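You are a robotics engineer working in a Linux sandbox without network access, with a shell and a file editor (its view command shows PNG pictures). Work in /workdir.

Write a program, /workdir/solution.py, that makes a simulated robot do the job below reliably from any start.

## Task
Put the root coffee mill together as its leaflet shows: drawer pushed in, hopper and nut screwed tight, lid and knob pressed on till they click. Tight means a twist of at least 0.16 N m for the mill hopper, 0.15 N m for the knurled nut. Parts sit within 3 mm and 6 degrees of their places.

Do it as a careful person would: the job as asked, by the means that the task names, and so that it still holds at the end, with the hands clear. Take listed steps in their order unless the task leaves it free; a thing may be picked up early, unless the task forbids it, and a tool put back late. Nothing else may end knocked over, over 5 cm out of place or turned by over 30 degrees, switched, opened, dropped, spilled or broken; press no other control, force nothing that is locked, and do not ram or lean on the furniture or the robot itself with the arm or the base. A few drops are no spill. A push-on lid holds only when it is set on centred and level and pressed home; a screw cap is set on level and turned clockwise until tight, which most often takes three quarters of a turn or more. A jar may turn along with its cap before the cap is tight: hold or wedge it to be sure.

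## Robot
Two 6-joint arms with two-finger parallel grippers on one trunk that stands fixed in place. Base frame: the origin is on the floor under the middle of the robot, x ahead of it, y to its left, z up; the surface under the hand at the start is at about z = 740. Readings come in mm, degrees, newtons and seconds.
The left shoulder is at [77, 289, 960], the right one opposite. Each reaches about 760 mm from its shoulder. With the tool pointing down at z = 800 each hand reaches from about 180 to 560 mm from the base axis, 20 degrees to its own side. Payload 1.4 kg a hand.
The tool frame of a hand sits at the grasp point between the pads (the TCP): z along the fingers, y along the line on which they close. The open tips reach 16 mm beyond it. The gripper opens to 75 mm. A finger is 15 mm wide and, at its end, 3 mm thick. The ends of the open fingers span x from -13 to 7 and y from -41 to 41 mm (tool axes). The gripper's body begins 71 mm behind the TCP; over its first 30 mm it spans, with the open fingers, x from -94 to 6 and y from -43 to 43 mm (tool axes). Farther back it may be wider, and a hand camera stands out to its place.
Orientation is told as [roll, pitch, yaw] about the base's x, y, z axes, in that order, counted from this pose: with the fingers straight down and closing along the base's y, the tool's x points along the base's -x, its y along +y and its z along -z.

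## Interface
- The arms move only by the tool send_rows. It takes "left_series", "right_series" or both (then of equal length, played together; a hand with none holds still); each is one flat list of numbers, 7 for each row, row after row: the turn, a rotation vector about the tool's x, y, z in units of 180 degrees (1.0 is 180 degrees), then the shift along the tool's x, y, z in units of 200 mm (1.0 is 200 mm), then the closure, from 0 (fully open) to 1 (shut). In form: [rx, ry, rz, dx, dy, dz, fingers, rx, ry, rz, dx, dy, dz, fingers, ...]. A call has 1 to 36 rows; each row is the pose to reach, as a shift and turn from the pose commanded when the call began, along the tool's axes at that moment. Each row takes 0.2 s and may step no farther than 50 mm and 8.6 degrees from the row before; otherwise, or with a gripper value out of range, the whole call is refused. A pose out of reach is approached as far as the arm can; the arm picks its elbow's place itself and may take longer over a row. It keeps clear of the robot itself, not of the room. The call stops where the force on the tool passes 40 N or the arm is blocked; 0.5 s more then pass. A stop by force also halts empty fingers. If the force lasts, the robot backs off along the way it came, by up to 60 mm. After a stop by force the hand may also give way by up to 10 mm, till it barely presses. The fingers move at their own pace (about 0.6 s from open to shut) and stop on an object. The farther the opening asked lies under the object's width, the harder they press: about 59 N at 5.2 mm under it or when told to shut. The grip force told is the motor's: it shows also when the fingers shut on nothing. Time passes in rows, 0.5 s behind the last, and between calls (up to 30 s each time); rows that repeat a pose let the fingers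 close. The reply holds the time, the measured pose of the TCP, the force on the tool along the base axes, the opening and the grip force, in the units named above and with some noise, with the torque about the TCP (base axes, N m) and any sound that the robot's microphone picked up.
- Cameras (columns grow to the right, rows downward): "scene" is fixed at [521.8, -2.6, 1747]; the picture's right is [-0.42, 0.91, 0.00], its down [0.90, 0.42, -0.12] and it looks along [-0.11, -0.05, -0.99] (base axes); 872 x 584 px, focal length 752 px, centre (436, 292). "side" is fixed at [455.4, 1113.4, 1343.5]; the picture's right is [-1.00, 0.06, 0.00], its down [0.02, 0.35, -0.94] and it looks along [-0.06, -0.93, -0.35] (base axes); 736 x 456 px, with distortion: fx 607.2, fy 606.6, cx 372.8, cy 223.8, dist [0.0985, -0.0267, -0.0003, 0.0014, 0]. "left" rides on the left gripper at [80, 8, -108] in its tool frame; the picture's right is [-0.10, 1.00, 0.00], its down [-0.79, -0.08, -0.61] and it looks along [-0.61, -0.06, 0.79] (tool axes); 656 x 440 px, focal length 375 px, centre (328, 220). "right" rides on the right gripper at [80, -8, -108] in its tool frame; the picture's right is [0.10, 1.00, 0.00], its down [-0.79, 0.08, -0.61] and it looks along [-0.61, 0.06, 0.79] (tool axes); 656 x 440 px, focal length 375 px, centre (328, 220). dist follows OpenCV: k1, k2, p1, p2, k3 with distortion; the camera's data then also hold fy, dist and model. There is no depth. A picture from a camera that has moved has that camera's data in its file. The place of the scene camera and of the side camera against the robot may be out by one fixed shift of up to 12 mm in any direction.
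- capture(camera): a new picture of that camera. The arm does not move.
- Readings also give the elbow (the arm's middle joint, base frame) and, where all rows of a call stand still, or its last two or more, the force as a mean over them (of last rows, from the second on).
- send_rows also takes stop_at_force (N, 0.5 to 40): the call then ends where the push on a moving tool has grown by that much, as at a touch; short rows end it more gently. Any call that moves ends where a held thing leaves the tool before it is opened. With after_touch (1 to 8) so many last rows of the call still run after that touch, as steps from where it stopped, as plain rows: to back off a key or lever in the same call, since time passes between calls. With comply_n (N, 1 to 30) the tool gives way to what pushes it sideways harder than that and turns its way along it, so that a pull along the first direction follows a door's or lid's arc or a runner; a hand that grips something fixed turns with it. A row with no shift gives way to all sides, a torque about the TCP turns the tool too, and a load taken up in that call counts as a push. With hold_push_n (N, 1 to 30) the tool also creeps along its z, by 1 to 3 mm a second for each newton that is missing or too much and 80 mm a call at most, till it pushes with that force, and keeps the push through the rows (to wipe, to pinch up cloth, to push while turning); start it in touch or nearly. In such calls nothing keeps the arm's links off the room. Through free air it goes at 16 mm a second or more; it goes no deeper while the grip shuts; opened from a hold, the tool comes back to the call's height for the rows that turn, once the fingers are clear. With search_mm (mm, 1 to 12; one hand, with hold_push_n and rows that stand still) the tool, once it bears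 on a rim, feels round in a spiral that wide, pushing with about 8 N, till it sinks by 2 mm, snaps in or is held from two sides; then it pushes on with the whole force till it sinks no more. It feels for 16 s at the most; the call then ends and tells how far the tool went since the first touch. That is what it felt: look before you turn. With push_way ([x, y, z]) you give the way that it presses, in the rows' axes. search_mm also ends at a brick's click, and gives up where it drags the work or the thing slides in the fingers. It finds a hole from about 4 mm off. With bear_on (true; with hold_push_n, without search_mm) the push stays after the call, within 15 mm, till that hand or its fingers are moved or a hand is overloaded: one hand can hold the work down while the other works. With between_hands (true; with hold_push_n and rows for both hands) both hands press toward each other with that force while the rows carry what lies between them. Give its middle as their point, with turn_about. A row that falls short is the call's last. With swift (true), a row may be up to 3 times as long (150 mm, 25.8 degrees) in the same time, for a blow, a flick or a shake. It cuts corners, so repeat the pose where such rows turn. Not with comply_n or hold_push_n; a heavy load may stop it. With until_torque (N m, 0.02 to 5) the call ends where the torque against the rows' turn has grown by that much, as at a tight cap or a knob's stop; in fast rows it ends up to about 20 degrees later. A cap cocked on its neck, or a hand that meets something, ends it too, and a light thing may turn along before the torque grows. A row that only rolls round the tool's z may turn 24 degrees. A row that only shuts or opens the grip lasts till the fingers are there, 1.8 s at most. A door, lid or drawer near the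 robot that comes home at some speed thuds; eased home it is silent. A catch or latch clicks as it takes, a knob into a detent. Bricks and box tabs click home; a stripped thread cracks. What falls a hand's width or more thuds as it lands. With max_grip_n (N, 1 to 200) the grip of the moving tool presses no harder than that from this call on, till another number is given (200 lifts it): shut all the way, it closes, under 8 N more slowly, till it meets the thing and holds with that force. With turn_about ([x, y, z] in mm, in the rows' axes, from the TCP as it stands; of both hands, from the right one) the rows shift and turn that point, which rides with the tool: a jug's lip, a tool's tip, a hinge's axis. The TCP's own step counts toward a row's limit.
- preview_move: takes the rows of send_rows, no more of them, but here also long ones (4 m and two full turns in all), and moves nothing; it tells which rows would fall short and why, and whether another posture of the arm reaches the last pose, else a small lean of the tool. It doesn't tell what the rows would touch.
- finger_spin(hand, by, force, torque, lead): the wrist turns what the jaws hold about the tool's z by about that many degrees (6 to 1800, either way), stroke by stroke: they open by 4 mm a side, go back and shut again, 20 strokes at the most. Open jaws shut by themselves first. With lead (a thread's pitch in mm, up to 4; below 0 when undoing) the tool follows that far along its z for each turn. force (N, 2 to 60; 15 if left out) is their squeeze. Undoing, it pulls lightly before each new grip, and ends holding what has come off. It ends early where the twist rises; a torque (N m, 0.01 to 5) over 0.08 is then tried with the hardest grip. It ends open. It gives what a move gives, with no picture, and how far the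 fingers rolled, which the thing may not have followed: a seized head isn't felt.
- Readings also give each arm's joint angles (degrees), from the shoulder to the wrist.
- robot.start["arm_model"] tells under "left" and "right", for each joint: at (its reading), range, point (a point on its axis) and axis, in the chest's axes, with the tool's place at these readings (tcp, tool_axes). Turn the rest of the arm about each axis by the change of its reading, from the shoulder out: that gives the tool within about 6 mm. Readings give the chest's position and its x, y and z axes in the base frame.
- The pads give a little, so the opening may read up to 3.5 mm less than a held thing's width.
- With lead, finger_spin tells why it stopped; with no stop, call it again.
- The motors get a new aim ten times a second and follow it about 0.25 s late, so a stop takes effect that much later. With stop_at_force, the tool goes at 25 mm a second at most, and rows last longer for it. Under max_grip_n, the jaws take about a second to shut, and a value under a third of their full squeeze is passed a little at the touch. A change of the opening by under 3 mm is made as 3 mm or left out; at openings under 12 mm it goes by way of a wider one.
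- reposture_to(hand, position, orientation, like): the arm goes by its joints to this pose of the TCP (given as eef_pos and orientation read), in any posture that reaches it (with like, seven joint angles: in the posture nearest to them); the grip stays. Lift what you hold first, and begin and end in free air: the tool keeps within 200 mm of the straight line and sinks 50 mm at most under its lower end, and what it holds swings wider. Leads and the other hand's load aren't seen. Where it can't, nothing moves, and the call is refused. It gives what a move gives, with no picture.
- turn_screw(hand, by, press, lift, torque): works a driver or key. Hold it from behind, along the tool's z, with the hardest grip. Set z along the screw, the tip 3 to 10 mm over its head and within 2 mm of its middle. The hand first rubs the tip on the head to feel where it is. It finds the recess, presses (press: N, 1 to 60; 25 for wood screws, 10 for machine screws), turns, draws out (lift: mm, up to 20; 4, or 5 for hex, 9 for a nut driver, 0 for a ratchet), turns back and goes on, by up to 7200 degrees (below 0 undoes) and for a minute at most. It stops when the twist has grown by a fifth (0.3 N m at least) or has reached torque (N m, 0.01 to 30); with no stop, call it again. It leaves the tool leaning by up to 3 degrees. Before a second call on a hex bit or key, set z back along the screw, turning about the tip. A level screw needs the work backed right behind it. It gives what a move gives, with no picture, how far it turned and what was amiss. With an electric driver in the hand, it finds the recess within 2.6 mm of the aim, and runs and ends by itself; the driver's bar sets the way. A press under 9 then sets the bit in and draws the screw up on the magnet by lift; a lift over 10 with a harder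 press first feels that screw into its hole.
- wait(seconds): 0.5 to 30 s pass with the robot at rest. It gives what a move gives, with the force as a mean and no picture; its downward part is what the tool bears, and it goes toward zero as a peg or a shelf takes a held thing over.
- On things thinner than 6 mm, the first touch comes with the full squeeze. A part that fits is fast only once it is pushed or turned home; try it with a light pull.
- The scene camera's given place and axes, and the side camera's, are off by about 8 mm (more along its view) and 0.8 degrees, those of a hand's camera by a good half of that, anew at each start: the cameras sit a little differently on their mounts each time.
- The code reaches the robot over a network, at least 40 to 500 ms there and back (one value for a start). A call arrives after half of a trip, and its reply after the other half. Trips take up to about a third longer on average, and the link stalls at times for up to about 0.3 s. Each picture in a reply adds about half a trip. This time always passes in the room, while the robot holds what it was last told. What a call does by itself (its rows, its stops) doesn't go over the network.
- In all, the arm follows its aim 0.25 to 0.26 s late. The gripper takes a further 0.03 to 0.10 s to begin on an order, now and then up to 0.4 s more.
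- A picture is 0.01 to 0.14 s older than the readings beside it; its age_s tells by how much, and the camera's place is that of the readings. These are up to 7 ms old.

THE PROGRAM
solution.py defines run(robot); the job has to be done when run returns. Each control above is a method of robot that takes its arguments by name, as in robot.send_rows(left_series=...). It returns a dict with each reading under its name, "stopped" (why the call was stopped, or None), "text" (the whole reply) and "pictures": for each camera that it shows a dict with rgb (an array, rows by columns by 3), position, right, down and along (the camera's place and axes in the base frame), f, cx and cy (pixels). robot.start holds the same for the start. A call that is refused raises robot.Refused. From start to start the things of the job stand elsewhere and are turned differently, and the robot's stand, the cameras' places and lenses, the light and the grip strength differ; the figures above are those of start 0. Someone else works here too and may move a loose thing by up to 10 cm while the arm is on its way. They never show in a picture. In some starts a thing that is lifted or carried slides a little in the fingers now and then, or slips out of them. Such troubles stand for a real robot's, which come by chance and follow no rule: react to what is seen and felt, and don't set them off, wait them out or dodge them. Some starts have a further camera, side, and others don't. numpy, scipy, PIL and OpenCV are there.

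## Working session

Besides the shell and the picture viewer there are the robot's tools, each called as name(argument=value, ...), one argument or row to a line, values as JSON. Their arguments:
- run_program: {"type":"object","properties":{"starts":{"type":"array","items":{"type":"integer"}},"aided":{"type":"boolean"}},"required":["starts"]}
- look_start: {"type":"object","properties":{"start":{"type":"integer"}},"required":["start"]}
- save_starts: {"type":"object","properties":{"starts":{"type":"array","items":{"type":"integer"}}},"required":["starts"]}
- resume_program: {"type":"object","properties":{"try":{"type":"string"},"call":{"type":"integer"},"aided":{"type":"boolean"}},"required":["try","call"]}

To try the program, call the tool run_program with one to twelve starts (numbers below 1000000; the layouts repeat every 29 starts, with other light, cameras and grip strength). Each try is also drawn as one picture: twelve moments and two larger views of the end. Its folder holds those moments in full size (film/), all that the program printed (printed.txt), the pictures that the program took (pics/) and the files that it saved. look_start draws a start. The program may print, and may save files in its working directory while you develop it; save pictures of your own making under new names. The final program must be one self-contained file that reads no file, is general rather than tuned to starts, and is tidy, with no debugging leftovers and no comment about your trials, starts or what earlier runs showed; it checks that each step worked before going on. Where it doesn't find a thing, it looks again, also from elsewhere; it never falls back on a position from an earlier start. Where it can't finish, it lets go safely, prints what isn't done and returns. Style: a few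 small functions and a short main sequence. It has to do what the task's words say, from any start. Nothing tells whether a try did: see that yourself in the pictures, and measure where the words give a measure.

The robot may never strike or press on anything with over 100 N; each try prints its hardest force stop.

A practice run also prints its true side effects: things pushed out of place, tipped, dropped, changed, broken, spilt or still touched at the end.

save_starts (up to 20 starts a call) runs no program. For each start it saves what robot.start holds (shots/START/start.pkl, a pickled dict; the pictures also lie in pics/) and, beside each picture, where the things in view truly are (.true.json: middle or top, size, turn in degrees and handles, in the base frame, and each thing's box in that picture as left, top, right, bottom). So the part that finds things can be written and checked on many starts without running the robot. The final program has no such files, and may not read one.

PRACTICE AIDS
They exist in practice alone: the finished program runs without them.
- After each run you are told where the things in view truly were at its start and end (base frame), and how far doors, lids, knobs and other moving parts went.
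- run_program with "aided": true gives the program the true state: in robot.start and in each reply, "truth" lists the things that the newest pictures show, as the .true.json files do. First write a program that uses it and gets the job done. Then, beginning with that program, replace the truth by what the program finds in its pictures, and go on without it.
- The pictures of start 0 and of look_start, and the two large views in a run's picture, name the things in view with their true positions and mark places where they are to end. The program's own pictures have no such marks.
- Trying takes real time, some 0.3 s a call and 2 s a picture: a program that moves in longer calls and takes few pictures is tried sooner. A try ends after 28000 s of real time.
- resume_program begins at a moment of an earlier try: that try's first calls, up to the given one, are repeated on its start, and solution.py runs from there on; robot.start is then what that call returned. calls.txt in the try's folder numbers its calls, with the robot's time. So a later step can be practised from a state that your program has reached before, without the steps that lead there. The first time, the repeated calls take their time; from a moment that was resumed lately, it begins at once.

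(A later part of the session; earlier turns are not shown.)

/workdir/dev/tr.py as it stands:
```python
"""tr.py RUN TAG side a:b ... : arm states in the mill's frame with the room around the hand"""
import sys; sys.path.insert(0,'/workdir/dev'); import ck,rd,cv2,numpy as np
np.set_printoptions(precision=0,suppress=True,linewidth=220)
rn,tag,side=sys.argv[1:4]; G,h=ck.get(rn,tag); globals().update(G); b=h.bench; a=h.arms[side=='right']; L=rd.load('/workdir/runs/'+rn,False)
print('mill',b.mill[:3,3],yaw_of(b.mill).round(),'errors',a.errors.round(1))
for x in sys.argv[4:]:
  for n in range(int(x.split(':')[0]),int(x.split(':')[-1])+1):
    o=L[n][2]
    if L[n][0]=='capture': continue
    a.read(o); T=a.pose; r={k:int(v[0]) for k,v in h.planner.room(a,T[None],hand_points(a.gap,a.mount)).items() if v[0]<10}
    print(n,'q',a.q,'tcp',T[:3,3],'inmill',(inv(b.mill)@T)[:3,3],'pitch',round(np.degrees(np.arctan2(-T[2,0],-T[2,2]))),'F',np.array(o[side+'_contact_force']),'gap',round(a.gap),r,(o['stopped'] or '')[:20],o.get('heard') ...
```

run_program(
  starts=[179,181,187,188,190,194,201,186,189,191,193,196],
)

```text
start 179: the program ran to its end; ended at 2141 s after 668 calls; force stops 0; side effects: none; picture: runs/051_start179/film.png
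truly, at the start (base frame, mm): mill drawer middle [527.0, 46.0, 758.0], turned 173.0 degrees; burr spindle middle [398.0, -218.0, 794.0], turned -137.0 degrees; ring burr middle [291.0, -146.0, 748.0], turned 138.0 degrees; spacer ring middle [447.0, -375.0, 744.0], turned -132.0 degrees; mill crank middle [417.0, -294.0, 753.0], turned 63.0 degrees; mill hopper middle [661.0, -66.0, 765.0], turned 131.0 degrees; hopper lid middle [430.0, -78.0, 749.0], turned 52.0 degrees; knurled nut middle [618.0, -115.0, 748.0], turned -143.0 degrees; crank knob middle [321.0, -235.0, 754.0], turned 76.0 degrees; roof peg middle [216.0, -416.0, 760.0], turned -135.0 degrees; spindle block middle [398.0, -218.0, 748.0], turned -137.0 degrees; roof peg middle [182.0, -450.0, 760.0], turned -135.0 degrees; peg block middle [199.0, -433.0, 751.0], turned -135.0 degrees; vent cowl middle [242.0, -511.0, 755.0], turned -135.0 degrees; leaf drying tray middle [100.0, -341.0, 751.0], turned -135.0 degrees; root drying tray middle [118.0, -542.0, 751.0], turned -135.0 degrees
truly, at the end (base frame, mm): mill drawer middle [515.0, -133.0, 770.0], turned -135.0 degrees; burr spindle middle [528.0, -147.0, 856.0], turned 37.0 degrees; ring burr middle [529.0, -146.0, 828.0], turned 107.0 degrees; spacer ring middle [528.0, -146.0, 887.0], turned -98.0 degrees; mill crank middle [505.0, -169.0, 905.0], turned -136.0 degrees; mill hopper middle [528.0, -146.0, 845.0], turned -88.0 degrees; hopper lid middle [528.0, -146.0, 874.0], turned 32.0 degrees; knurled nut middle [527.0, -147.0, 909.0], turned -1.0 degrees; crank knob middle [481.0, -192.0, 915.0], turned 91.0 degrees; roof peg middle [182.0, -450.0, 760.0], turned -135.0 degrees; root drying tray middle [118.0, -542.0, 751.0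], turned -135.0 degrees; roof peg middle [216.0, -416.0, 760.0], turned -135.0 degrees; vent cowl middle [242.0, -511.0, 755.0], turned -135.0 degrees; peg block middle [199.0, -433.0, 751.0], turned -135.0 degrees; leaf drying tray middle [100.0, -341.0, 751.0], turned -135.0 degrees; drying safe leaflet middle [191.0, -899.0, 873.0], turned -135.0 degrees
truly, parts that move: yellow mailer right inner wall turns from 90 (shut) to 0 (open) degrees: 0 at the start, 0 to 0 on the way, 0 at the end; yellow mailer right wall top turns from 90 (shut) to 0 (open) degrees: 0 at the start, 0 to 0 on the way, 0 at the end; yellow mailer right back ear turns from 90 (shut) to 0 (open) degrees: 0 at the start, 0 to 0 on the way, 0 at the end
Trouble with the spindle: the right hand is held up
The mill is put together.

start 181: the program ran to its end; ended at 2343 s after 843 calls; force stops 0; side effects: none; picture: runs/051_start181/film.png
truly, at the start (base frame, mm): mill drawer middle [427.0, -162.0, 758.0], turned -10.0 degrees; burr spindle middle [474.0, -268.0, 794.0], turned -166.0 degrees; ring burr middle [543.0, 6.0, 748.0], turned -86.0 degrees; spacer ring middle [672.0, -116.0, 744.0], turned -37.0 degrees; mill crank middle [518.0, 131.0, 753.0], turned -25.0 degrees; mill hopper middle [654.0, 17.0, 765.0], turned -94.0 degrees; hopper lid middle [363.0, -300.0, 749.0], turned -169.0 degrees; knurled nut middle [284.0, -32.0, 748.0], turned -166.0 degrees; crank knob middle [439.0, 67.0, 754.0], turned 171.0 degrees; roof peg middle [252.0, -380.0, 760.0], turned -135.0 degrees; leaf drying tray middle [136.0, -305.0, 751.0], turned -135.0 degrees; spindle block middle [474.0, -268.0, 748.0], turned -166.0 degrees; peg block middle [235.0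, -397.0, 751.0], turned -135.0 degrees; roof peg middle [218.0, -414.0, 760.0], turned -135.0 degrees; vent cowl middle [277.0, -475.0, 755.0], turned -135.0 degrees; flower drying tray middle [30.0, -412.0, 751.0], turned -135.0 degrees
truly, at the end (base frame, mm): mill drawer middle [551.0, -97.0, 770.0], turned -135.0 degrees; burr spindle middle [563.0, -111.0, 856.0], turned 37.0 degrees; ring burr middle [564.0, -111.0, 828.0], turned -87.0 degrees; spacer ring middle [563.0, -111.0, 887.0], turned -71.0 degrees; mill crank middle [540.0, -134.0, 905.0], turned -135.0 degrees; mill hopper middle [564.0, -111.0, 845.0], turned 46.0 degrees; hopper lid middle [564.0, -111.0, 874.0], turned -123.0 degrees; knurled nut middle [563.0, -111.0, 909.0], turned -16.0 degrees; crank knob middle [517.0, -157.0, 915.0], turned 143.0 degrees; root drying tray middle [153.0, -507.0, 751.0], turned -135.0 degrees; roof peg middle [218.0, -414.0, 760.0], turned -135.0 degrees; flower drying tray middle [30.0, -412.0, 751.0], turned -135.0 degrees; vent cowl middle [277.0, -475.0, 755.0], turned -135.0 degrees; peg block middle [235.0, -397.0, 751.0], turned -135.0 degrees; roof peg middle [252.0, -380.0, 760.0], turned -135.0 degrees; leaf drying tray middle [136.0, -305.0, 751.0], turned -135.0 degrees
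truly, parts that move: yellow mailer right inner wall turns from 90 (shut) to 0 (open) degrees: 0 at the start, 0 to 0 on the way, 0 at the end; yellow mailer right wall top turns from 90 (shut) to 0 (open) degrees: 0 at the start, 0 to 0 on the way, 0 at the end; yellow mailer right back ear turns from 90 (shut) to 0 (open) degrees: 0 at the start, 0 to 0 on the way, 0 at the end; yellow mailer right outer wall turns from 90 (shut) to 0 (open) degrees: -0 at the start, -0 to -0 on the way, -0 at the end
The mill is put together.

start 187: the program ran to its end; ended at 1051 s after 290 calls; force stops 0; side effects: none; picture: runs/051_start187/film.png
truly, at the start (base frame, mm): mill drawer middle [556.0, 115.0, 758.0], turned -55.0 degrees; burr spindle middle [388.0, -169.0, 794.0], turned -137.0 degrees; ring burr middle [435.0, -247.0, 748.0], turned 114.0 degrees; spacer ring middle [293.0, -234.0, 744.0], turned -64.0 degrees; mill crank middle [228.0, -123.0, 753.0], turned 74.0 degrees; mill hopper middle [656.0, 58.0, 765.0], turned 172.0 degrees; hopper lid middle [345.0, 1.0, 749.0], turned 14.0 degrees; knurled nut middle [398.0, -94.0, 748.0], turned -137.0 degrees; crank knob middle [618.0, -87.0, 754.0], turned 18.0 degrees; spindle block middle [388.0, -169.0, 748.0], turned -137.0 degrees; roof peg middle [216.0, -345.0, 760.0], turned -135.0 degrees; peg block middle [199.0, -362.0, 751.0], turned -135.0 degrees; roof peg middle [182.0, -379.0, 760.0], turned -135.0 degrees; vent cowl middle [242.0, -440.0, 755.0], turned -135.0 degrees; leaf drying tray middle [100.0, -270.0, 751.0], turned -135.0 degrees; root drying tray middle [118.0, -472.0, 751.0], turned -135.0 degrees
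truly, at the end (base frame, mm): mill drawer middle [516.0, -62.0, 770.0], turned -135.0 degrees; burr spindle middle [528.0, -76.0, 856.0], turned -120.0 degrees; ring burr middle [322.0, -133.0, 759.0], turned 15.0 degrees; spacer ring middle [300.0, -221.0, 744.0], turned -59.0 degrees; mill crank middle [232.0, -134.0, 753.0], turned 72.0 degrees; mill hopper middle [656.0, 58.0, 765.0], turned 172.0 degrees; hopper lid middle [346.0, 2.0, 749.0], turned 14.0 degrees; knurled nut middle [398.0, -94.0, 748.0], turned -137.0 degrees; crank knob middle [618.0, -87.0, 754.0], turned 18.0 degrees; root drying tray middle [118.0, -472.0, 751.0], turned -135.0 degrees; roof peg middle [182.0, -379.0, 760.0], turned -135.0 degrees; vent cowl middle [242.0, -440.0, 755.0], turned -135.0 degrees; peg block middle [199.0, -362.0, 751.0], turned -135.0 degrees; roof peg middle [216.0, -345.0, 760.0], turned -135.0 degrees; drying safe leaflet middle [191.0, -828.0, 873.0], turned -135.0 degrees; leaf drying tray middle [100.0, -270.0, 751.0], turned -135.0 degrees
truly, parts that move: yellow mailer right inner wall turns from 90 (shut) to 0 (open) degrees: 0 at the start, 0 to 0 on the way, 0 at the end
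Trouble with the burr: the right arm did not arrive: stopped in row 9 (right hand): the held thing left the tool; the commanded pose is now the measured one
Trouble with the burr: the fingers missed the burr
Trouble with the burr: the right hand is held up
Trouble with the burr: the fingers missed the burr
Trouble with the burr: the fingers missed the burr
Trouble with the burr: the fingers missed the burr
Trouble with the burr: the fingers missed the burr
Not done: burr, hopper, lid, spacer, crank, nut, knob

start 188: the program ran to its end; ended at 2209 s after 684 calls; force stops 0; side effects: none; picture: runs/051_start188/film.png
truly, at the start (base frame, mm): mill drawer middle [657.0, -184.0, 758.0], turned -70.0 degrees; burr spindle middle [434.0, -202.0, 794.0], turned -148.0 degrees; ring burr middle [357.0, -158.0, 748.0], turned -44.0 degrees; spacer ring middle [431.0, 42.0, 744.0], turned -163.0 degrees; mill crank middle [500.0, 152.0, 753.0], turned 85.0 degrees; mill hopper middle [553.0, -294.0, 765.0], turned 114.0 degrees; hopper lid middle [253.0, -122.0, 749.0], turned -58.0 degrees; knurled nut middle [659.0, -52.0, 748.0], turned 168.0 degrees; crank knob middle [419.0, -117.0, 754.0], turned 77.0 degrees; spindle block middle [434.0, -202.0, 748.0], turned -148.0 degrees; roof peg middle [252.0, -380.0, 760.0], turned -135.0 degrees; leaf drying tray middle [136.0, -305.0, 751.0], turned -135.0 degrees; peg block middle [235.0, -397.0, 751.0], turned -135.0 degrees; roof peg middle [218.0, -414.0, 760.0], turned -135.0 degrees; vent cowl middle [277.0, -475.0, 755.0], turned -135.0 degrees
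truly, at the end (base frame, mm): mill drawer middle [550.0, -98.0, 770.0], turned -135.0 degrees; burr spindle middle [563.0, -111.0, 856.0], turned 38.0 degrees; ring burr middle [564.0, -111.0, 828.0], turned -59.0 degrees; spacer ring middle [563.0, -111.0, 887.0], turned 162.0 degrees; mill crank middle [541.0, -134.0, 905.0], turned -135.0 degrees; mill hopper middle [564.0, -111.0, 845.0], turned -93.0 degrees; hopper lid middle [564.0, -111.0, 874.0], turned -133.0 degrees; knurled nut middle [563.0, -112.0, 909.0], turned -32.0 degrees; crank knob middle [517.0, -158.0, 915.0], turned 61.0 degrees; root drying tray middle [153.0, -507.0, 751.0], turned -135.0 degrees; roof peg middle [218.0, -414.0, 760.0], turned -135.0 degrees; vent cowl middle [277.0, -475.0, 755.0], turned -135.0 degrees; roof peg middle [252.0, -380.0, 760.0], turned -135.0 degrees; peg block middle [235.0, -397.0, 751.0], turned -135.0 degrees; leaf drying tray middle [136.0, -305.0, 751.0], turned -135.0 degrees; drying safe leaflet middle [227.0, -863.0, 873.0], turned -135.0 degrees
truly, parts that move: yellow mailer right inner wall turns from 90 (shut) to 0 (open) degrees: 0 at the start, 0 to 0 on the way, 0 at the end; yellow mailer right wall top turns from 90 (shut) to 0 (open) degrees: 0 at the start, 0 to 0 on the way, 0 at the end; yellow mailer right outer wall turns from 90 (shut) to 0 (open) degrees: -0 at the start, -0 to -0 on the way, -0 at the end; yellow mailer right front ear turns from 90 (shut) to 0 (open) degrees: -0 at the start, -0 to -0 on the way, -0 at the end
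The mill is put together.

start 190: the program ran to its end; ended at 2174 s after 735 calls; force stops 0; side effects: none; picture: runs/051_start190/film.png
truly, at the start (base frame, mm): mill drawer middle [495.0, 37.0, 758.0], turned 101.0 degrees; burr spindle middle [484.0, -286.0, 794.0], turned -132.0 degrees; ring burr middle [684.0, -82.0, 748.0], turned 38.0 degrees; spacer ring middle [520.0, -222.0, 744.0], turned -95.0 degrees; mill crank middle [348.0, -206.0, 753.0], turned -39.0 degrees; mill hopper middle [585.0, -163.0, 765.0], turned 81.0 degrees; hopper lid middle [212.0, -116.0, 749.0], turned 84.0 degrees; knurled nut middle [361.0, 91.0, 748.0], turned 46.0 degrees; crank knob middle [421.0, 136.0, 754.0], turned 129.0 degrees; spindle block middle [484.0, -286.0, 748.0], turned -132.0 degrees; roof peg middle [181.0, -380.0, 760.0], turned -135.0 degrees; peg block middle [164.0, -397.0, 751.0], turned -135.0 degrees; roof peg middle [147.0, -414.0, 760.0], turned -135.0 degrees; vent cowl middle [206.0, -475.0, 755.0], turned -135.0 degrees; leaf drying tray middle [65.0, -305.0, 751.0], turned -135.0 degrees; coffee mill leaflet middle [699.0, -304.0, 873.0], turned -133.0 degrees
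truly, at the end (base frame, mm): mill drawer middle [480.0, -98.0, 770.0], turned -135.0 degrees; burr spindle middle [493.0, -111.0, 856.0], turned 138.0 degrees; ring burr middle [493.0, -111.0, 828.0], turned 89.0 degrees; spacer ring middle [493.0, -111.0, 887.0], turned -37.0 degrees; mill crank middle [470.0, -134.0, 905.0], turned -135.0 degrees; mill hopper middle [493.0, -111.0, 845.0], turned 117.0 degrees; hopper lid middle [493.0, -111.0, 874.0], turned 159.0 degrees; knurled nut middle [492.0, -111.0, 909.0], turned -127.0 degrees; crank knob middle [446.0, -158.0, 915.0], turned 109.0 degrees; roof peg middle [147.0, -414.0, 760.0], turned -135.0 degrees; vent cowl middle [206.0, -475.0, 755.0], turned -135.0 degrees; root drying tray middle [83.0, -507.0, 751.0], turned -135.0 degrees; roof peg middle [181.0, -380.0, 760.0], turned -135.0 degrees; peg block middle [164.0, -397.0, 751.0], turned -135.0 degrees; leaf drying tray middle [65.0, -305.0, 751.0], turned -135.0 degrees; drying safe leaflet middle [156.0, -863.0, 873.0], turned -135.0 degrees
truly, parts that move: yellow mailer right inner wall turns from 90 (shut) to 0 (open) degrees: 0 at the start, 0 to 0 on the way, 0 at the end; yellow mailer right lid wing turns from 90 (shut) to 0 (open) degrees: 0 at the start, 0 to 0 on the way, 0 at the end; yellow mailer right wall top turns from 90 (shut) to 0 (open) degrees: 0 at the start, 0 to 0 on the way, 0 at the end; yellow mailer right back ear turns from 90 (shut) to 0 (open) degrees: 0 at the start, 0 to 0 on the way, 0 at the end; yellow mailer right outer wall turns from 90 (shut) to 0 (open) degrees: -0 at the start, -0 to -0 on the way, -0 at the end; yellow mailer right front ear turns from 90 (shut) to 0 (open) degrees: -0 at the start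, -0 to -0 on the way, -0 at the end
Trouble with the hopper: the right arm did not arrive: stopped in row 7 (right hand): the held thing left the tool; the commanded pose is now the measured one
Trouble with the hopper: the fingers missed the hopper
Trouble with the hopper: the right arm did not arrive: stopped in row 22 (right hand): the held thing left the tool; the commanded pose is now the measured one
The mill is put together.

start 194: the program ran to its end; ended at 3192 s after 848 calls; force stops 0; side effects: none; picture: runs/051_start194/film.png
truly, at the start (base frame, mm): mill drawer middle [507.0, 41.0, 758.0], turned -159.0 degrees; burr spindle middle [413.0, -245.0, 794.0], turned -140.0 degrees; ring burr middle [334.0, -356.0, 748.0], turned -112.0 degrees; spacer ring middle [184.0, -105.0, 744.0], turned 13.0 degrees; mill crank middle [388.0, 83.0, 753.0], turned -128.0 degrees; mill hopper middle [624.0, -2.0, 765.0], turned 138.0 degrees; hopper lid middle [240.0, -166.0, 749.0], turned -69.0 degrees; knurled nut middle [703.0, -45.0, 748.0], turned -21.0 degrees; crank knob middle [381.0, -65.0, 754.0], turned -165.0 degrees; spindle block middle [413.0, -245.0, 748.0], turned -140.0 degrees; roof peg middle [181.0, -380.0, 760.0], turned -135.0 degrees; peg block middle [164.0, -397.0, 751.0], turned -135.0 degrees; roof peg middle [147.0, -414.0, 760.0], turned -135.0 degrees; leaf drying tray middle [65.0, -305.0, 751.0], turned -135.0 degrees; vent cowl middle [206.0, -475.0, 755.0], turned -135.0 degrees; coffee mill leaflet middle [602.0, -357.0, 873.0], turned -132.0 degrees
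truly, at the end (base frame, mm): mill drawer middle [479.0, -98.0, 770.0], turned -135.0 degrees; burr spindle middle [493.0, -111.0, 856.0], turned -135.0 degrees; ring burr middle [493.0, -111.0, 828.0], turned -87.0 degrees; spacer ring middle [150.0, -96.0, 744.0], turned -32.0 degrees; mill crank middle [388.0, 83.0, 753.0], turned -128.0 degrees; mill hopper middle [493.0, -111.0, 845.0], turned -97.0 degrees; hopper lid middle [493.0, -111.0, 874.0], turned -108.0 degrees; knurled nut middle [703.0, -45.0, 748.0], turned -21.0 degrees; crank knob middle [309.0, -6.0, 754.0], turned -176.0 degrees; roof peg middle [147.0, -414.0, 760.0], turned -135.0 degrees; vent cowl middle [206.0, -475.0, 755.0], turned -135.0 degrees; root drying tray middle [83.0, -507.0, 751.0], turned -135.0 degrees; roof peg middle [181.0, -380.0, 760.0], turned -135.0 degrees; peg block middle [164.0, -397.0, 751.0], turned -135.0 degrees; leaf drying tray middle [65.0, -305.0, 751.0], turned -135.0 degrees; drying safe leaflet middle [156.0, -863.0, 873.0], turned -135.0 degrees
truly, parts that move: yellow mailer right inner wall turns from 90 (shut) to 0 (open) degrees: 0 at the start, 0 to 0 on the way, 0 at the end; yellow mailer right wall top turns from 90 (shut) to 0 (open) degrees: 0 at the start, 0 to 0 on the way, 0 at the end; yellow mailer right back ear turns from 90 (shut) to 0 (open) degrees: 0 at the start, 0 to 0 on the way, 0 at the end; yellow mailer right outer wall turns from 90 (shut) to 0 (open) degrees: -0 at the start, -0 to -0 on the way, -0 at the end
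Trouble with the spacer: the fingers missed the spacer
Trouble with the spacer: the way for the spacer could not be cleared
Trouble with the spacer: the way for the spacer could not be cleared
Trouble with the spacer: the way for the spacer could not be cleared
Trouble with the spacer: the spacer was not found
Trouble with the spacer: the spacer was not found
Trouble with the spacer: the spacer was not found
Trouble with the spacer: there is no way to take the spacer
Trouble with the spacer: there is no way to take the spacer
Trouble with the spacer: there is no way to take the spacer
Trouble with the spacer: there is no way to take the spacer
Trouble with the spacer: there is no way to take the spacer
Not done: spacer, crank, nut, knob

start 201: the program ran to its end; ended at 1907 s after 603 calls; force stops 0; side effects: none; picture: runs/051_start201/film.png
truly, at the start (base frame, mm): mill drawer middle [294.0, -131.0, 758.0], turned 161.0 degrees; burr spindle middle [440.0, -324.0, 794.0], turned -101.0 degrees; ring burr middle [203.0, -221.0, 748.0], turned -22.0 degrees; spacer ring middle [604.0, -110.0, 744.0], turned 137.0 degrees; mill crank middle [327.0, 0.0, 753.0], turned 161.0 degrees; mill hopper middle [569.0, 13.0, 765.0], turned -4.0 degrees; hopper lid middle [507.0, -260.0, 749.0], turned 113.0 degrees; knurled nut middle [427.0, -33.0, 748.0], turned -14.0 degrees; crank knob middle [460.0, 198.0, 754.0], turned -2.0 degrees; spindle block middle [440.0, -324.0, 748.0], turned -101.0 degrees; roof peg middle [146.0, -416.0, 760.0], turned -135.0 degrees; peg block middle [129.0, -433.0, 751.0], turned -135.0 degrees; roof peg middle [112.0, -450.0, 760.0], turned -135.0 degrees; coffee mill leaflet middle [666.0, -325.0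, 873.0], turned -133.0 degrees; leaf drying tray middle [30.0, -341.0, 751.0], turned -135.0 degrees; vent cowl middle [171.0, -511.0, 755.0], turned -135.0 degrees
truly, at the end (base frame, mm): mill drawer middle [444.0, -133.0, 770.0], turned -135.0 degrees; burr spindle middle [457.0, -147.0, 856.0], turned 128.0 degrees; ring burr middle [458.0, -146.0, 828.0], turned -82.0 degrees; spacer ring middle [457.0, -146.0, 887.0], turned 169.0 degrees; mill crank middle [434.0, -169.0, 905.0], turned -135.0 degrees; mill hopper middle [457.0, -146.0, 845.0], turned 134.0 degrees; hopper lid middle [457.0, -146.0, 874.0], turned 127.0 degrees; knurled nut middle [457.0, -147.0, 909.0], turned -121.0 degrees; crank knob middle [410.0, -193.0, 915.0], turned 58.0 degrees; roof peg middle [112.0, -450.0, 760.0], turned -135.0 degrees; vent cowl middle [171.0, -511.0, 755.0], turned -135.0 degrees; roof peg middle [146.0, -416.0, 760.0], turned -135.0 degrees; root drying tray middle [47.0, -542.0, 751.0], turned -135.0 degrees; peg block middle [129.0, -433.0, 751.0], turned -135.0 degrees; leaf drying tray middle [30.0, -341.0, 751.0], turned -135.0 degrees; flower drying tray middle [-76.0, -447.0, 751.0], turned -135.0 degrees
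truly, parts that move: yellow mailer right inner wall turns from 90 (shut) to 0 (open) degrees: 0 at the start, 0 to 0 on the way, 0 at the end; yellow mailer right wall top turns from 90 (shut) to 0 (open) degrees: 0 at the start, 0 to 0 on the way, 0 at the end; yellow mailer right outer wall turns from 90 (shut) to 0 (open) degrees: -0 at the start, -0 to -0 on the way, -0 at the end; yellow mailer right back ear turns from 90 (shut) to 0 (open) degrees: 0 at the start, 0 to 0 on the way, 0 at the end; yellow mailer right lid wing turns from 90 (shut) to 0 (open) degrees: 0 at the start, 0 to 0 on the way, 0 at the end; yellow mailer right front ear turns from 90 (shut) to 0 (open) degrees: -0 at the start, -0 to -0 on the way, -0 at the end
The mill is put together.

start 186: the program ran to its end; ended at 2534 s after 833 calls; force stops 0; side effects: none; picture: runs/051_start186/film.png
truly, at the start (base frame, mm): mill drawer middle [389.0, -23.0, 758.0], turned 102.0 degrees; burr spindle middle [552.0, -108.0, 794.0], turned -74.0 degrees; ring burr middle [545.0, 163.0, 748.0], turned 53.0 degrees; spacer ring middle [647.0, -139.0, 744.0], turned 38.0 degrees; mill crank middle [440.0, -155.0, 753.0], turned 89.0 degrees; mill hopper middle [356.0, 147.0, 765.0], turned -138.0 degrees; hopper lid middle [325.0, -158.0, 749.0], turned 52.0 degrees; knurled nut middle [418.0, 242.0, 748.0], turned -169.0 degrees; crank knob middle [260.0, 21.0, 754.0], turned 130.0 degrees; spindle block middle [552.0, -108.0, 748.0], turned -74.0 degrees; leaf drying tray middle [362.0, -420.0, 751.0], turned -90.0 degrees; roof peg middle [497.0, -391.0, 760.0], turned -90.0 degrees; root coffee carton middle [347.0, 390.0, 750.0], turned 7.0 degrees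; peg block middle [497.0, -415.0, 751.0], turned -90.0 degrees; roof peg middle [497.0, -439.0, 760.0], turned -90.0 degrees
truly, at the end (base frame, mm): mill drawer middle [508.0, 20.0, 770.0], turned -90.0 degrees; burr spindle middle [527.0, 19.0, 856.0], turned 171.0 degrees; ring burr middle [527.0, 20.0, 828.0], turned 40.0 degrees; spacer ring middle [527.0, 20.0, 887.0], turned 57.0 degrees; mill crank middle [526.0, -13.0, 905.0], turned -92.0 degrees; mill hopper middle [527.0, 20.0, 845.0], turned -14.0 degrees; hopper lid middle [527.0, 20.0, 874.0], turned 81.0 degrees; knurled nut middle [527.0, 19.0, 909.0], turned 34.0 degrees; crank knob middle [524.0, -46.0, 915.0], turned 113.0 degrees; yellow mailer right front ear middle [322.0, 571.0, 741.0], turned to -0.0 degrees (shut 90.0, open 0.0); flower drying tray middle [362.0, -570.0, 751.0], turned -90.0 degrees; yellow mailer front wall middle [321.0, 690.0, 741.0], turned to 0.0 degrees (shut 90.0, open 0.0); root coffee carton middle [347.0, 390.0, 750.0], turned 7.0 degrees; leaf drying tray middle [362.0, -420.0, 751.0], turned -90.0 degrees; yellow mailer right wall top middle [405.0, 527.0, 741.0], turned to 0.0 degrees (shut 90.0, open 0.0); yellow mailer right outer wall middle [405.0, 561.0, 741.0], turned to -0.0 degrees (shut 90.0, open 0.0)
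truly, parts that move: yellow mailer right front ear turns from 90 (shut) to 0 (open) degrees: -0 at the start, -0 to -0 on the way, -0 at the end; yellow mailer front wall turns from 90 (shut) to 0 (open) degrees: 0 at the start, 0 to 0 on the way, 0 at the end; yellow mailer right wall top turns from 90 (shut) to 0 (open) degrees: 0 at the start, 0 to 0 on the way, 0 at the end; yellow mailer right outer wall turns from 90 (shut) to 0 (open) degrees: -0 at the start, -0 to -0 on the way, -0 at the end; yellow mailer right inner wall turns from 90 (shut) to 0 (open) degrees: 0 at the start, 0 to 0 on the way, 0 at the end; yellow mailer right back ear turns from 90 (shut) to 0 (open) degrees: 0 at the start, 0 to 0 on the way, 0 at the end
The mill is put together.

start 189: the program ran to its end; ended at 2336 s after 774 calls; force stops 0; side effects: none; picture: runs/051_start189/film.png
truly, at the start (base frame, mm): mill drawer middle [379.0, 461.0, 758.0], turned -116.0 degrees; burr spindle middle [590.0, 156.0, 794.0], turned -70.0 degrees; ring burr middle [510.0, 206.0, 748.0], turned -54.0 degrees; spacer ring middle [469.0, 41.0, 744.0], turned -35.0 degrees; mill crank middle [546.0, 496.0, 753.0], turned 44.0 degrees; mill hopper middle [426.0, 258.0, 765.0], turned 34.0 degrees; hopper lid middle [334.0, 142.0, 749.0], turned 31.0 degrees; knurled nut middle [342.0, 326.0, 748.0], turned 60.0 degrees; crank knob middle [648.0, 395.0, 754.0], turned -72.0 degrees; flower drying tray middle [362.0, -270.0, 751.0], turned -90.0 degrees; root drying tray middle [517.0, -250.0, 751.0], turned -90.0 degrees; roof peg middle [497.0, -139.0, 760.0], turned -90.0 degrees; leaf drying tray middle [362.0, -120.0, 751.0], turned -90.0 degrees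; peg block middle [497.0, -115.0, 751.0], turned -90.0 degrees; roof peg middle [497.0, -91.0, 760.0], turned -90.0 degrees; vent cowl middle [582.0, -140.0, 755.0], turned -90.0 degrees
truly, at the end (base frame, mm): mill drawer middle [508.0, 321.0, 770.0], turned -90.0 degrees; burr spindle middle [527.0, 320.0, 856.0], turned 171.0 degrees; ring burr middle [528.0, 320.0, 828.0], turned -54.0 degrees; spacer ring middle [527.0, 320.0, 887.0], turned -3.0 degrees; mill crank middle [526.0, 287.0, 905.0], turned -91.0 degrees; mill hopper middle [527.0, 320.0, 845.0], turned 172.0 degrees; hopper lid middle [527.0, 320.0, 874.0], turned 62.0 degrees; knurled nut middle [527.0, 319.0, 909.0], turned -101.0 degrees; crank knob middle [526.0, 254.0, 915.0], turned -88.0 degrees; root coffee carton middle [347.0, 690.0, 750.0], turned 7.0 degrees; safe roof middle [372.0, -655.0, 757.0], turned -90.0 degrees
truly, parts that move: yellow mailer right inner wall turns from 90 (shut) to 0 (open) degrees: 0 at the start, 0 to 0 on the way, 0 at the end; yellow mailer right wall top turns from 90 (shut) to 0 (open) degrees: 0 at the start, 0 to 0 on the way, 0 at the end; yellow mailer right outer wall turns from 90 (shut) to 0 (open) degrees: -0 at the start, -0 to -0 on the way, -0 at the end; yellow mailer right front ear turns from 90 (shut) to 0 (open) degrees: -0 at the start, -0 to -0 on the way, -0 at the end; yellow mailer right back ear turns from 90 (shut) to 0 (open) degrees: 0 at the start, 0 to 0 on the way, 0 at the end
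Trouble with the nut: the nut does not screw down
The mill is put together.

start 191: the program ran to its end; ended at 1845 s after 640 calls; force stops 0; side effects: none; picture: runs/051_start191/film.png
truly, at the start (base frame, mm): mill drawer middle [522.0, 336.0, 758.0], turned 95.0 degrees; burr spindle middle [339.0, 283.0, 794.0], turned -93.0 degrees; ring burr middle [469.0, 253.0, 748.0], turned -56.0 degrees; spacer ring middle [318.0, 402.0, 744.0], turned -137.0 degrees; mill crank middle [323.0, 115.0, 753.0], turned 178.0 degrees; mill hopper middle [351.0, 607.0, 765.0], turned -56.0 degrees; hopper lid middle [243.0, 455.0, 749.0], turned 0.0 degrees; knurled nut middle [347.0, 495.0, 748.0], turned 79.0 degrees; crank knob middle [541.0, 503.0, 754.0], turned 60.0 degrees; leaf drying tray middle [262.0, -20.0, 751.0], turned -90.0 degrees; roof peg middle [397.0, 9.0, 760.0], turned -90.0 degrees; roof peg middle [397.0, -39.0, 760.0], turned -90.0 degrees; peg block middle [397.0, -15.0, 751.0], turned -90.0 degrees; spindle block middle [339.0, 283.0, 748.0], turned -93.0 degrees; flower drying tray middle [262.0, -170.0, 751.0], turned -90.0 degrees; vent cowl middle [482.0, -40.0, 755.0], turned -90.0 degrees
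truly, at the end (base frame, mm): mill drawer middle [408.0, 420.0, 770.0], turned -90.0 degrees; burr spindle middle [427.0, 420.0, 856.0], turned -7.0 degrees; spacer ring middle [427.0, 420.0, 887.0], turned 72.0 degrees; mill crank middle [427.0, 387.0, 905.0], turned -89.0 degrees; mill hopper middle [427.0, 420.0, 845.0], turned 66.0 degrees; hopper lid middle [427.0, 420.0, 874.0], turned -48.0 degrees; knurled nut middle [427.0, 419.0, 909.0], turned 159.0 degrees; crank knob middle [428.0, 354.0, 915.0], turned 63.0 degrees; safe roof middle [272.0, -555.0, 757.0], turned -90.0 degrees; mesh screen middle [457.0, -531.0, 799.0], turned 0.0 degrees; root coffee carton middle [247.0, 790.0, 750.0], turned 7.0 degrees
truly, parts that move: yellow mailer right inner wall turns from 90 (shut) to 0 (open) degrees: 0 at the start, 0 to 0 on the way, 0 at the end
Trouble with the drawer: the left arm did not arrive: stopped in row 21 (left hand): the held thing left the tool; the commanded pose is now the measured one
The mill is put together.

start 193: the program ran to its end; ended at 1984 s after 693 calls; force stops 0; side effects: none; picture: runs/051_start193/film.png
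truly, at the start (base frame, mm): mill drawer middle [489.0, 134.0, 758.0], turned 14.0 degrees; burr spindle middle [636.0, 173.0, 794.0], turned -102.0 degrees; ring burr middle [657.0, 389.0, 748.0], turned -67.0 degrees; spacer ring middle [417.0, 89.0, 744.0], turned 164.0 degrees; mill crank middle [469.0, 440.0, 753.0], turned -130.0 degrees; mill hopper middle [575.0, 520.0, 765.0], turned -23.0 degrees; hopper lid middle [381.0, 333.0, 749.0], turned -140.0 degrees; knurled nut middle [433.0, 550.0, 748.0], turned 96.0 degrees; crank knob middle [397.0, 442.0, 754.0], turned 10.0 degrees; flower drying tray middle [362.0, -270.0, 751.0], turned -90.0 degrees; root drying tray middle [517.0, -250.0, 751.0], turned -90.0 degrees; roof peg middle [497.0, -139.0, 760.0], turned -90.0 degrees; leaf drying tray middle [362.0, -120.0, 751.0], turned -90.0 degrees; peg block middle [497.0, -115.0, 751.0], turned -90.0 degrees; roof peg middle [497.0, -91.0, 760.0], turned -90.0 degrees; vent cowl middle [582.0, -140.0, 755.0], turned -90.0 degrees
truly, at the end (base frame, mm): mill drawer middle [508.0, 321.0, 770.0], turned -90.0 degrees; burr spindle middle [527.0, 320.0, 856.0], turned -8.0 degrees; ring burr middle [528.0, 320.0, 828.0], turned -52.0 degrees; spacer ring middle [527.0, 320.0, 887.0], turned -156.0 degrees; mill crank middle [527.0, 287.0, 906.0], turned -90.0 degrees; mill hopper middle [527.0, 320.0, 845.0], turned 106.0 degrees; hopper lid middle [527.0, 320.0, 874.0], turned -132.0 degrees; knurled nut middle [527.0, 319.0, 909.0], turned 142.0 degrees; crank knob middle [526.0, 254.0, 915.0], turned 52.0 degrees; root coffee carton middle [347.0, 690.0, 750.0], turned 7.0 degrees; safe roof middle [372.0, -655.0, 757.0], turned -90.0 degrees
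truly, parts that move: yellow mailer right inner wall turns from 90 (shut) to 0 (open) degrees: 0 at the start, 0 to 0 on the way, 0 at the end; yellow mailer right wall top turns from 90 (shut) to 0 (open) degrees: 0 at the start, 0 to 0 on the way, 0 at the end; yellow mailer right back ear turns from 90 (shut) to 0 (open) degrees: 0 at the start, 0 to 0 on the way, 0 at the end; yellow mailer right lid wing turns from 90 (shut) to 0 (open) degrees: 0 at the start, 0 to 0 on the way, 0 at the end; yellow mailer right outer wall turns from 90 (shut) to 0 (open) degrees: -0 at the start, -0 to -0 on the way, -0 at the end; yellow mailer right front ear turns from 90 (shut) to 0 (open) degrees: -0 at the start, -0 to -0 on the way, -0 at the end
Trouble with the lid: the left arm did not arrive: stopped in row 6 (left hand): the held thing left the tool; the commanded pose is now the measured one
The mill is put together.

start 196: the program ran to its end; ended at 1838 s after 593 calls; force stops 0; side effects: mill lid on the floor; mill bush on the floor; picture: runs/051_start196/film.png
truly, at the start (base frame, mm): mill drawer middle [434.0, 115.0, 758.0], turned 168.0 degrees; burr spindle middle [623.0, -198.0, 794.0], turned -106.0 degrees; ring burr middle [541.0, 91.0, 748.0], turned -75.0 degrees; spacer ring middle [355.0, -146.0, 744.0], turned -119.0 degrees; mill crank middle [377.0, -75.0, 753.0], turned 29.0 degrees; mill hopper middle [656.0, 50.0, 765.0], turned 97.0 degrees; hopper lid middle [487.0, -159.0, 749.0], turned 20.0 degrees; knurled nut middle [711.0, 164.0, 748.0], turned -143.0 degrees; crank knob middle [480.0, -30.0, 754.0], turned 122.0 degrees; root coffee carton middle [397.0, 340.0, 750.0], turned 7.0 degrees;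 wrapped soap middle [542.0, 345.0, 749.0], turned -5.0 degrees; spindle block middle [623.0, -198.0, 748.0], turned -106.0 degrees; yellow mailer right inner wall middle [455.0, 444.0, 741.0], turned to 0.0 degrees (shut 90.0, open 0.0); yellow mailer right wall top middle [455.0, 477.0, 741.0], turned to 0.0 degrees (shut 90.0, open 0.0)
truly, at the end (base frame, mm): mill drawer middle [558.0, -30.0, 770.0], turned -90.0 degrees; burr spindle middle [574.0, -32.0, 856.0], turned -90.0 degrees; ring burr middle [577.0, -30.0, 828.0], turned -91.0 degrees; spacer ring middle [431.0, -978.0, 11.0], turned 1.0 degrees; mill crank middle [696.0, -5.0, 753.0], turned 146.0 degrees; mill hopper middle [577.0, -30.0, 845.0], turned -137.0 degrees; hopper lid middle [116.0, -563.0, 9.0], turned -41.0 degrees; knurled nut middle [711.0, 164.0, 748.0], turned -143.0 degrees; crank knob middle [493.0, 71.0, 754.0], turned 122.0 degrees; leaf drying tray middle [412.0, -470.0, 751.0], turned -90.0 degrees; root coffee carton middle [397.0, 340.0, 750.0], turned 7.0 degrees; flower drying tray middle [412.0, -620.0, 751.0], turned -90.0 degrees
truly, parts that move: yellow mailer right inner wall turns from 90 (shut) to 0 (open) degrees: 0 at the start, 0 to 0 on the way, 0 at the end; yellow mailer right wall top turns from 90 (shut) to 0 (open) degrees: 0 at the start, 0 to 0 on the way, 0 at the end; yellow mailer right lid wing turns from 90 (shut) to 0 (open) degrees: 0 at the start, 0 to 0 on the way, 0 at the end; yellow mailer right front ear turns from 90 (shut) to 0 (open) degrees: -0 at the start, -0 to -0 on the way, -0 at the end; yellow mailer front wall turns from 90 (shut) to 0 (open) degrees: 0 at the start, 0 to 0 on the way, 0 at the end; yellow mailer right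 back ear turns from 90 (shut) to 0 (open) degrees: 0 at the start, 0 to 0 on the way, 0 at the end; yellow mailer right outer wall turns from 90 (shut) to 0 (open) degrees: -0 at the start, -0 to -0 on the way, -0 at the end
Trouble with the crank: the crank is not home
Trouble with the crank: the fingers missed the crank
Trouble with the crank: the fingers missed the crank
Trouble with the crank: the fingers missed the crank
Trouble with the crank: the fingers missed the crank
Trouble with the crank: the fingers missed the crank
Not done: crank, nut, knob
```

```bash
cd /workdir; grep "STEP\|CARRY\|TROUBLE\|EXAM\|INSPECT\|EVENT\|SEEN [lsc]" runs/051_start196/dbg.txt | sed 's/  */ /g; s/; the comm.*//' | sed -n '/STEP set_on spindle/,$p' | grep -v "'torque\|the torque" | cut -c1-150 | head -60
```

```text
[97] t=322 STEP set_on spindle
[97] CARRY spindle right pitch 38 38 cost 3.1 tip 55 SEAT
[130] SEEN spindle [-0.1 0.1 65. ] [-0.4 -0.4] yaw -89.6
[130] t=439 STEP set_on burr
[130] CARRY burr left pitch 45 45 cost 4.7 tip 7 SEAT
[160] t=520 STEP screw_hopper hopper
[160] CARRY hopper left pitch 53 53 cost 6.7 tip 22 SEAT
[312] t=913 STEP press_on lid
[312] CARRY lid right pitch 45 45 cost 3.5 tip 10 SEAT
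[342] EVENT {'heard': 'snap'}
[347] SEEN lid [ 0. -0. 125.2] [ 0.3 -0. ] yaw -165.2
[347] t=1021 STEP set_on spacer
[347] CARRY spacer left pitch 45 45 cost 3.7 tip 2 SEAT
[392] SEEN spacer [ -0.1 -0.1 143.3] [-0. -0.3] yaw -150.0
[392] t=1138 STEP set_crank crank
[401] CARRY crank right pitch 45 45 cost 3.8 tip 1 SEAT
[449] SEEN crank None
[451] SEEN crank None
[453] SEEN crank None
[460] EXAM crank False [629.4 -77. 752.8] -> [629.4 -77. 752.8] tilt 0
[466] EXAM crank False [612.4 17.3 752.8] -> [612.4 17.3 752.8] tilt 0
[476] EXAM crank False [ 607.7 -103.7 752.8] -> [587.2 -96.3 767.3] tilt 81
[489] EXAM crank False [501.6 -41.6 745.3] -> [501.6 -41.6 745.3] tilt 167
[495] EXAM crank False [413.7 124.7 752.8] -> [413.7 124.7 752.8] tilt 0
[520] EXAM crank False [455. 56.3 750. ] -> [560.1 29.2 750. ] tilt 90
[528] EXAM crank False [ 560.1 -106.6 752.8] -> [ 560.1 -106.6 752.8] tilt 0
[528] TROUBLE the crank is not home
[537] SEEN crank None
[539] SEEN crank [ 0. -0. 132.3] [ 0.6 11.3] yaw 179.1
[540] TROUBLE the fingers missed the crank
[549] SEEN crank None
[551] SEEN crank [ 0. 0.1 132.3] [ 0.1 -0.3] yaw -171.0
[552] TROUBLE the fingers missed the crank
[561] SEEN crank None
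[563] SEEN crank [ -0. 0.1 132.8] [-0. 8.2] yaw -179.8
[564] TROUBLE the fingers missed the crank
[573] SEEN crank None
[575] SEEN crank None
[578] TROUBLE the fingers missed the crank
[587] SEEN crank None
[589] SEEN crank [ -0.1 0.1 133.3] [0.1 7.4] yaw -166.8
[590] TROUBLE the fingers missed the crank
[590] t=1827 STEP let_go hands
[591] EVENT {'heard': 'pop, thud, thud'}
[592] EVENT {'heard': 'thud'}
[593] EVENT {'heard': 'thud'}
```

```bash
cd /workdir && awk -F'[][]' '$2>=401 && $2<=453' runs/051_start196/dbg.txt | grep "AT \|LEAN\|SEEN\|leave\|lower\|check\|SLID\|fit crank" | sed 's/  */ /g; s/ gap.*//; s/ d=.*//' | cut -c1-90 | awk '/fit crank/{printf "%s ", $4; next}{print}' ; rm -f /tmp/a.png; OMP_NUM_THREADS=1 python3 dev/ov.py 051_start196 436:453 -k4 -z1 -w330 -c328,200; OMP_NUM_THREADS=1 python3 dev/tr.py 051_start196 6 right 440:448 586:593 | sed 's/tcp \[[^]]*\]//; s/  */ /g' | cut -c1-150
```

```text
s=0.33 s=0.34 s=0.34 s=0.20 s=0.38 s=0.37 s=0.42 s=0.46 [413] SLID 0.36 0.46 [ 1. 0.4 -2.5 0.4 12.6 -1.8]
[415] t=1226 lower crank
s=0.52 [416] SLID 0.40 0.52 [ 3.5 1. -0. -0.3 0.1 -0.3]
[416] AT [ -0.7 -6.6 178.3] [-0.9 0.7] yaw -174.0
s=0.53 [417] AT [ -1.1 -6.9 178.2] [-1. 0.7] yaw -173.9
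s=0.53 [419] AT [ 1.1 0.1 172.1] [-0.4 0.5] yaw -174.6
s=0.56 [421] AT [ 0.7 -0.7 175.9] [-0. 0.] yaw -174.5
s=0.48 [423] AT [ 2.8 1.2 171.2] [-0.4 0.5] yaw -174.6
s=0.55 [425] AT [ 0.2 -1.1 175.2] [ 0.2 -0.1] yaw -174.5
s=0.55 [427] AT [ -0.7 -1.5 176. ] [ 0.2 -0. ] yaw -174.6
s=0.50 [430] AT [ -1.7 -1.1 164.7] [ 0.2 -0.6] yaw -174.7
s=0.52 [432] AT [ -3. -0.7 160.3] [ 0.5 -1. ] yaw -174.7
[432] LEAN
s=0.47 [434] AT [ -3.4 -0.5 158.2] [ 0.4 -0.5] yaw -174.7
s=0.52 [436] AT [ -0.5 2.8 165.2] [-0. -0.5] yaw -174.8
s=0.57 [438] AT [ 0.4 0.2 165.9] [0. 0.1] yaw -174.6
s=0.51 [440] AT [ -2.2 -1.1 161.8] [ 0.5 -0.6] yaw -174.7
[440] LEAN
s=0.54 [442] SLID 0.38 0.54 [ -1.2 -1.1 -12.7 -3.2 3.8 1.5]
[442] AT [ -1.3 0.2 144.7] [-2.2 3.6] yaw -173.5
s=0.59 [445] SLID 0.27 0.59 [ 0. -1.2 -15.4 -1.3 -0.2 0.7]
[445] AT [ -3.3 2.4 132.4] [-1.1 -0.6] yaw -174.0
[445] t=1304 leave crank
[448] t=1314 check crank
s=0.28 [449] SEEN crank None
s=0.18 [451] SEEN crank None
s=0.12 [453] SEEN crank None
mill [579. -43. 740.] 180.0 errors [ -0. -1. 1. -4. -0. 2. -11. -13. -0.]
441 q [ 33. 37. 87. 3. -21. 13.] inmill [ 13. 2. 173.] pitch 58 F [6. 3. 2.] gap 19 {'spindle': 4, 'spacer': 7} 
443 q [ 32. 36. 93. -5. -22. 14.] inmill [ 12. 4. 175.] pitch 62 F [12. 8. -3.] gap 19 {'spindle': 4, 'spacer': 9} 
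444 q [ 33. 35. 93. -5. -22. 14.] inmill [ 13. 4. 177.] pitch 63 F [-1. -1. -1.] gap 19 {'spindle': 4} 
446 q [ 32. 36. 93. -5. -22. 14.] inmill [ 12. 4. 177.] pitch 63 F [-1. -0. -1.] gap 19 {'spindle': 3} 
447 q [ 32. 35. 93. -5. -22. 14.] inmill [ 12. 4. 177.] pitch 63 F [ 0. 1. -1.] gap 34 {} 
448 q [ 32. 33. 88. 1. -22. 14.] inmill [ 8. 1. 220.] pitch 64 F [-0. -2. -2.] gap 34 {} 
586 q [ 30. 56. 38. 54. -17. 24.] inmill [ 5. -1. 189.] pitch 38 F [-3. -2. -1.] gap 34 {} 
588 q [ 30. 56. 47. 46. -17. 24.] inmill [ 5. 1. 151.] pitch 38 F [3. 2. 2.] gap 34 {'spindle': 8, 'hopper': 4, 'lid': 0, 'spacer': 3} 
590 q [ 30. 56. 47. 46. -17. 24.] inmill [ 4. 2. 151.] pitch 38 F [-5. -2. 0.] gap 25 {'spindle': 3, 'hopper': 4, 'lid': -2, 'spacer': -1} 
591 q [-74. -8. 94. 81. -1. 1.] inmill [467. 507. 312.] pitch 16 F [-3. 2. -7.] gap 25 {} pop, thud, thud 
592 q [-74. -10. 94. 80. -1. 1.] inmill [467. 505. 321.] pitch 19 F [ 0. 1. -1.] gap 25 {} thud 
593 q [-74. -10. 94. 81. -1. 1.] inmill [467. 505. 320.] pitch 19 F [-0. 0. -2.] gap 40 {} thud 
```

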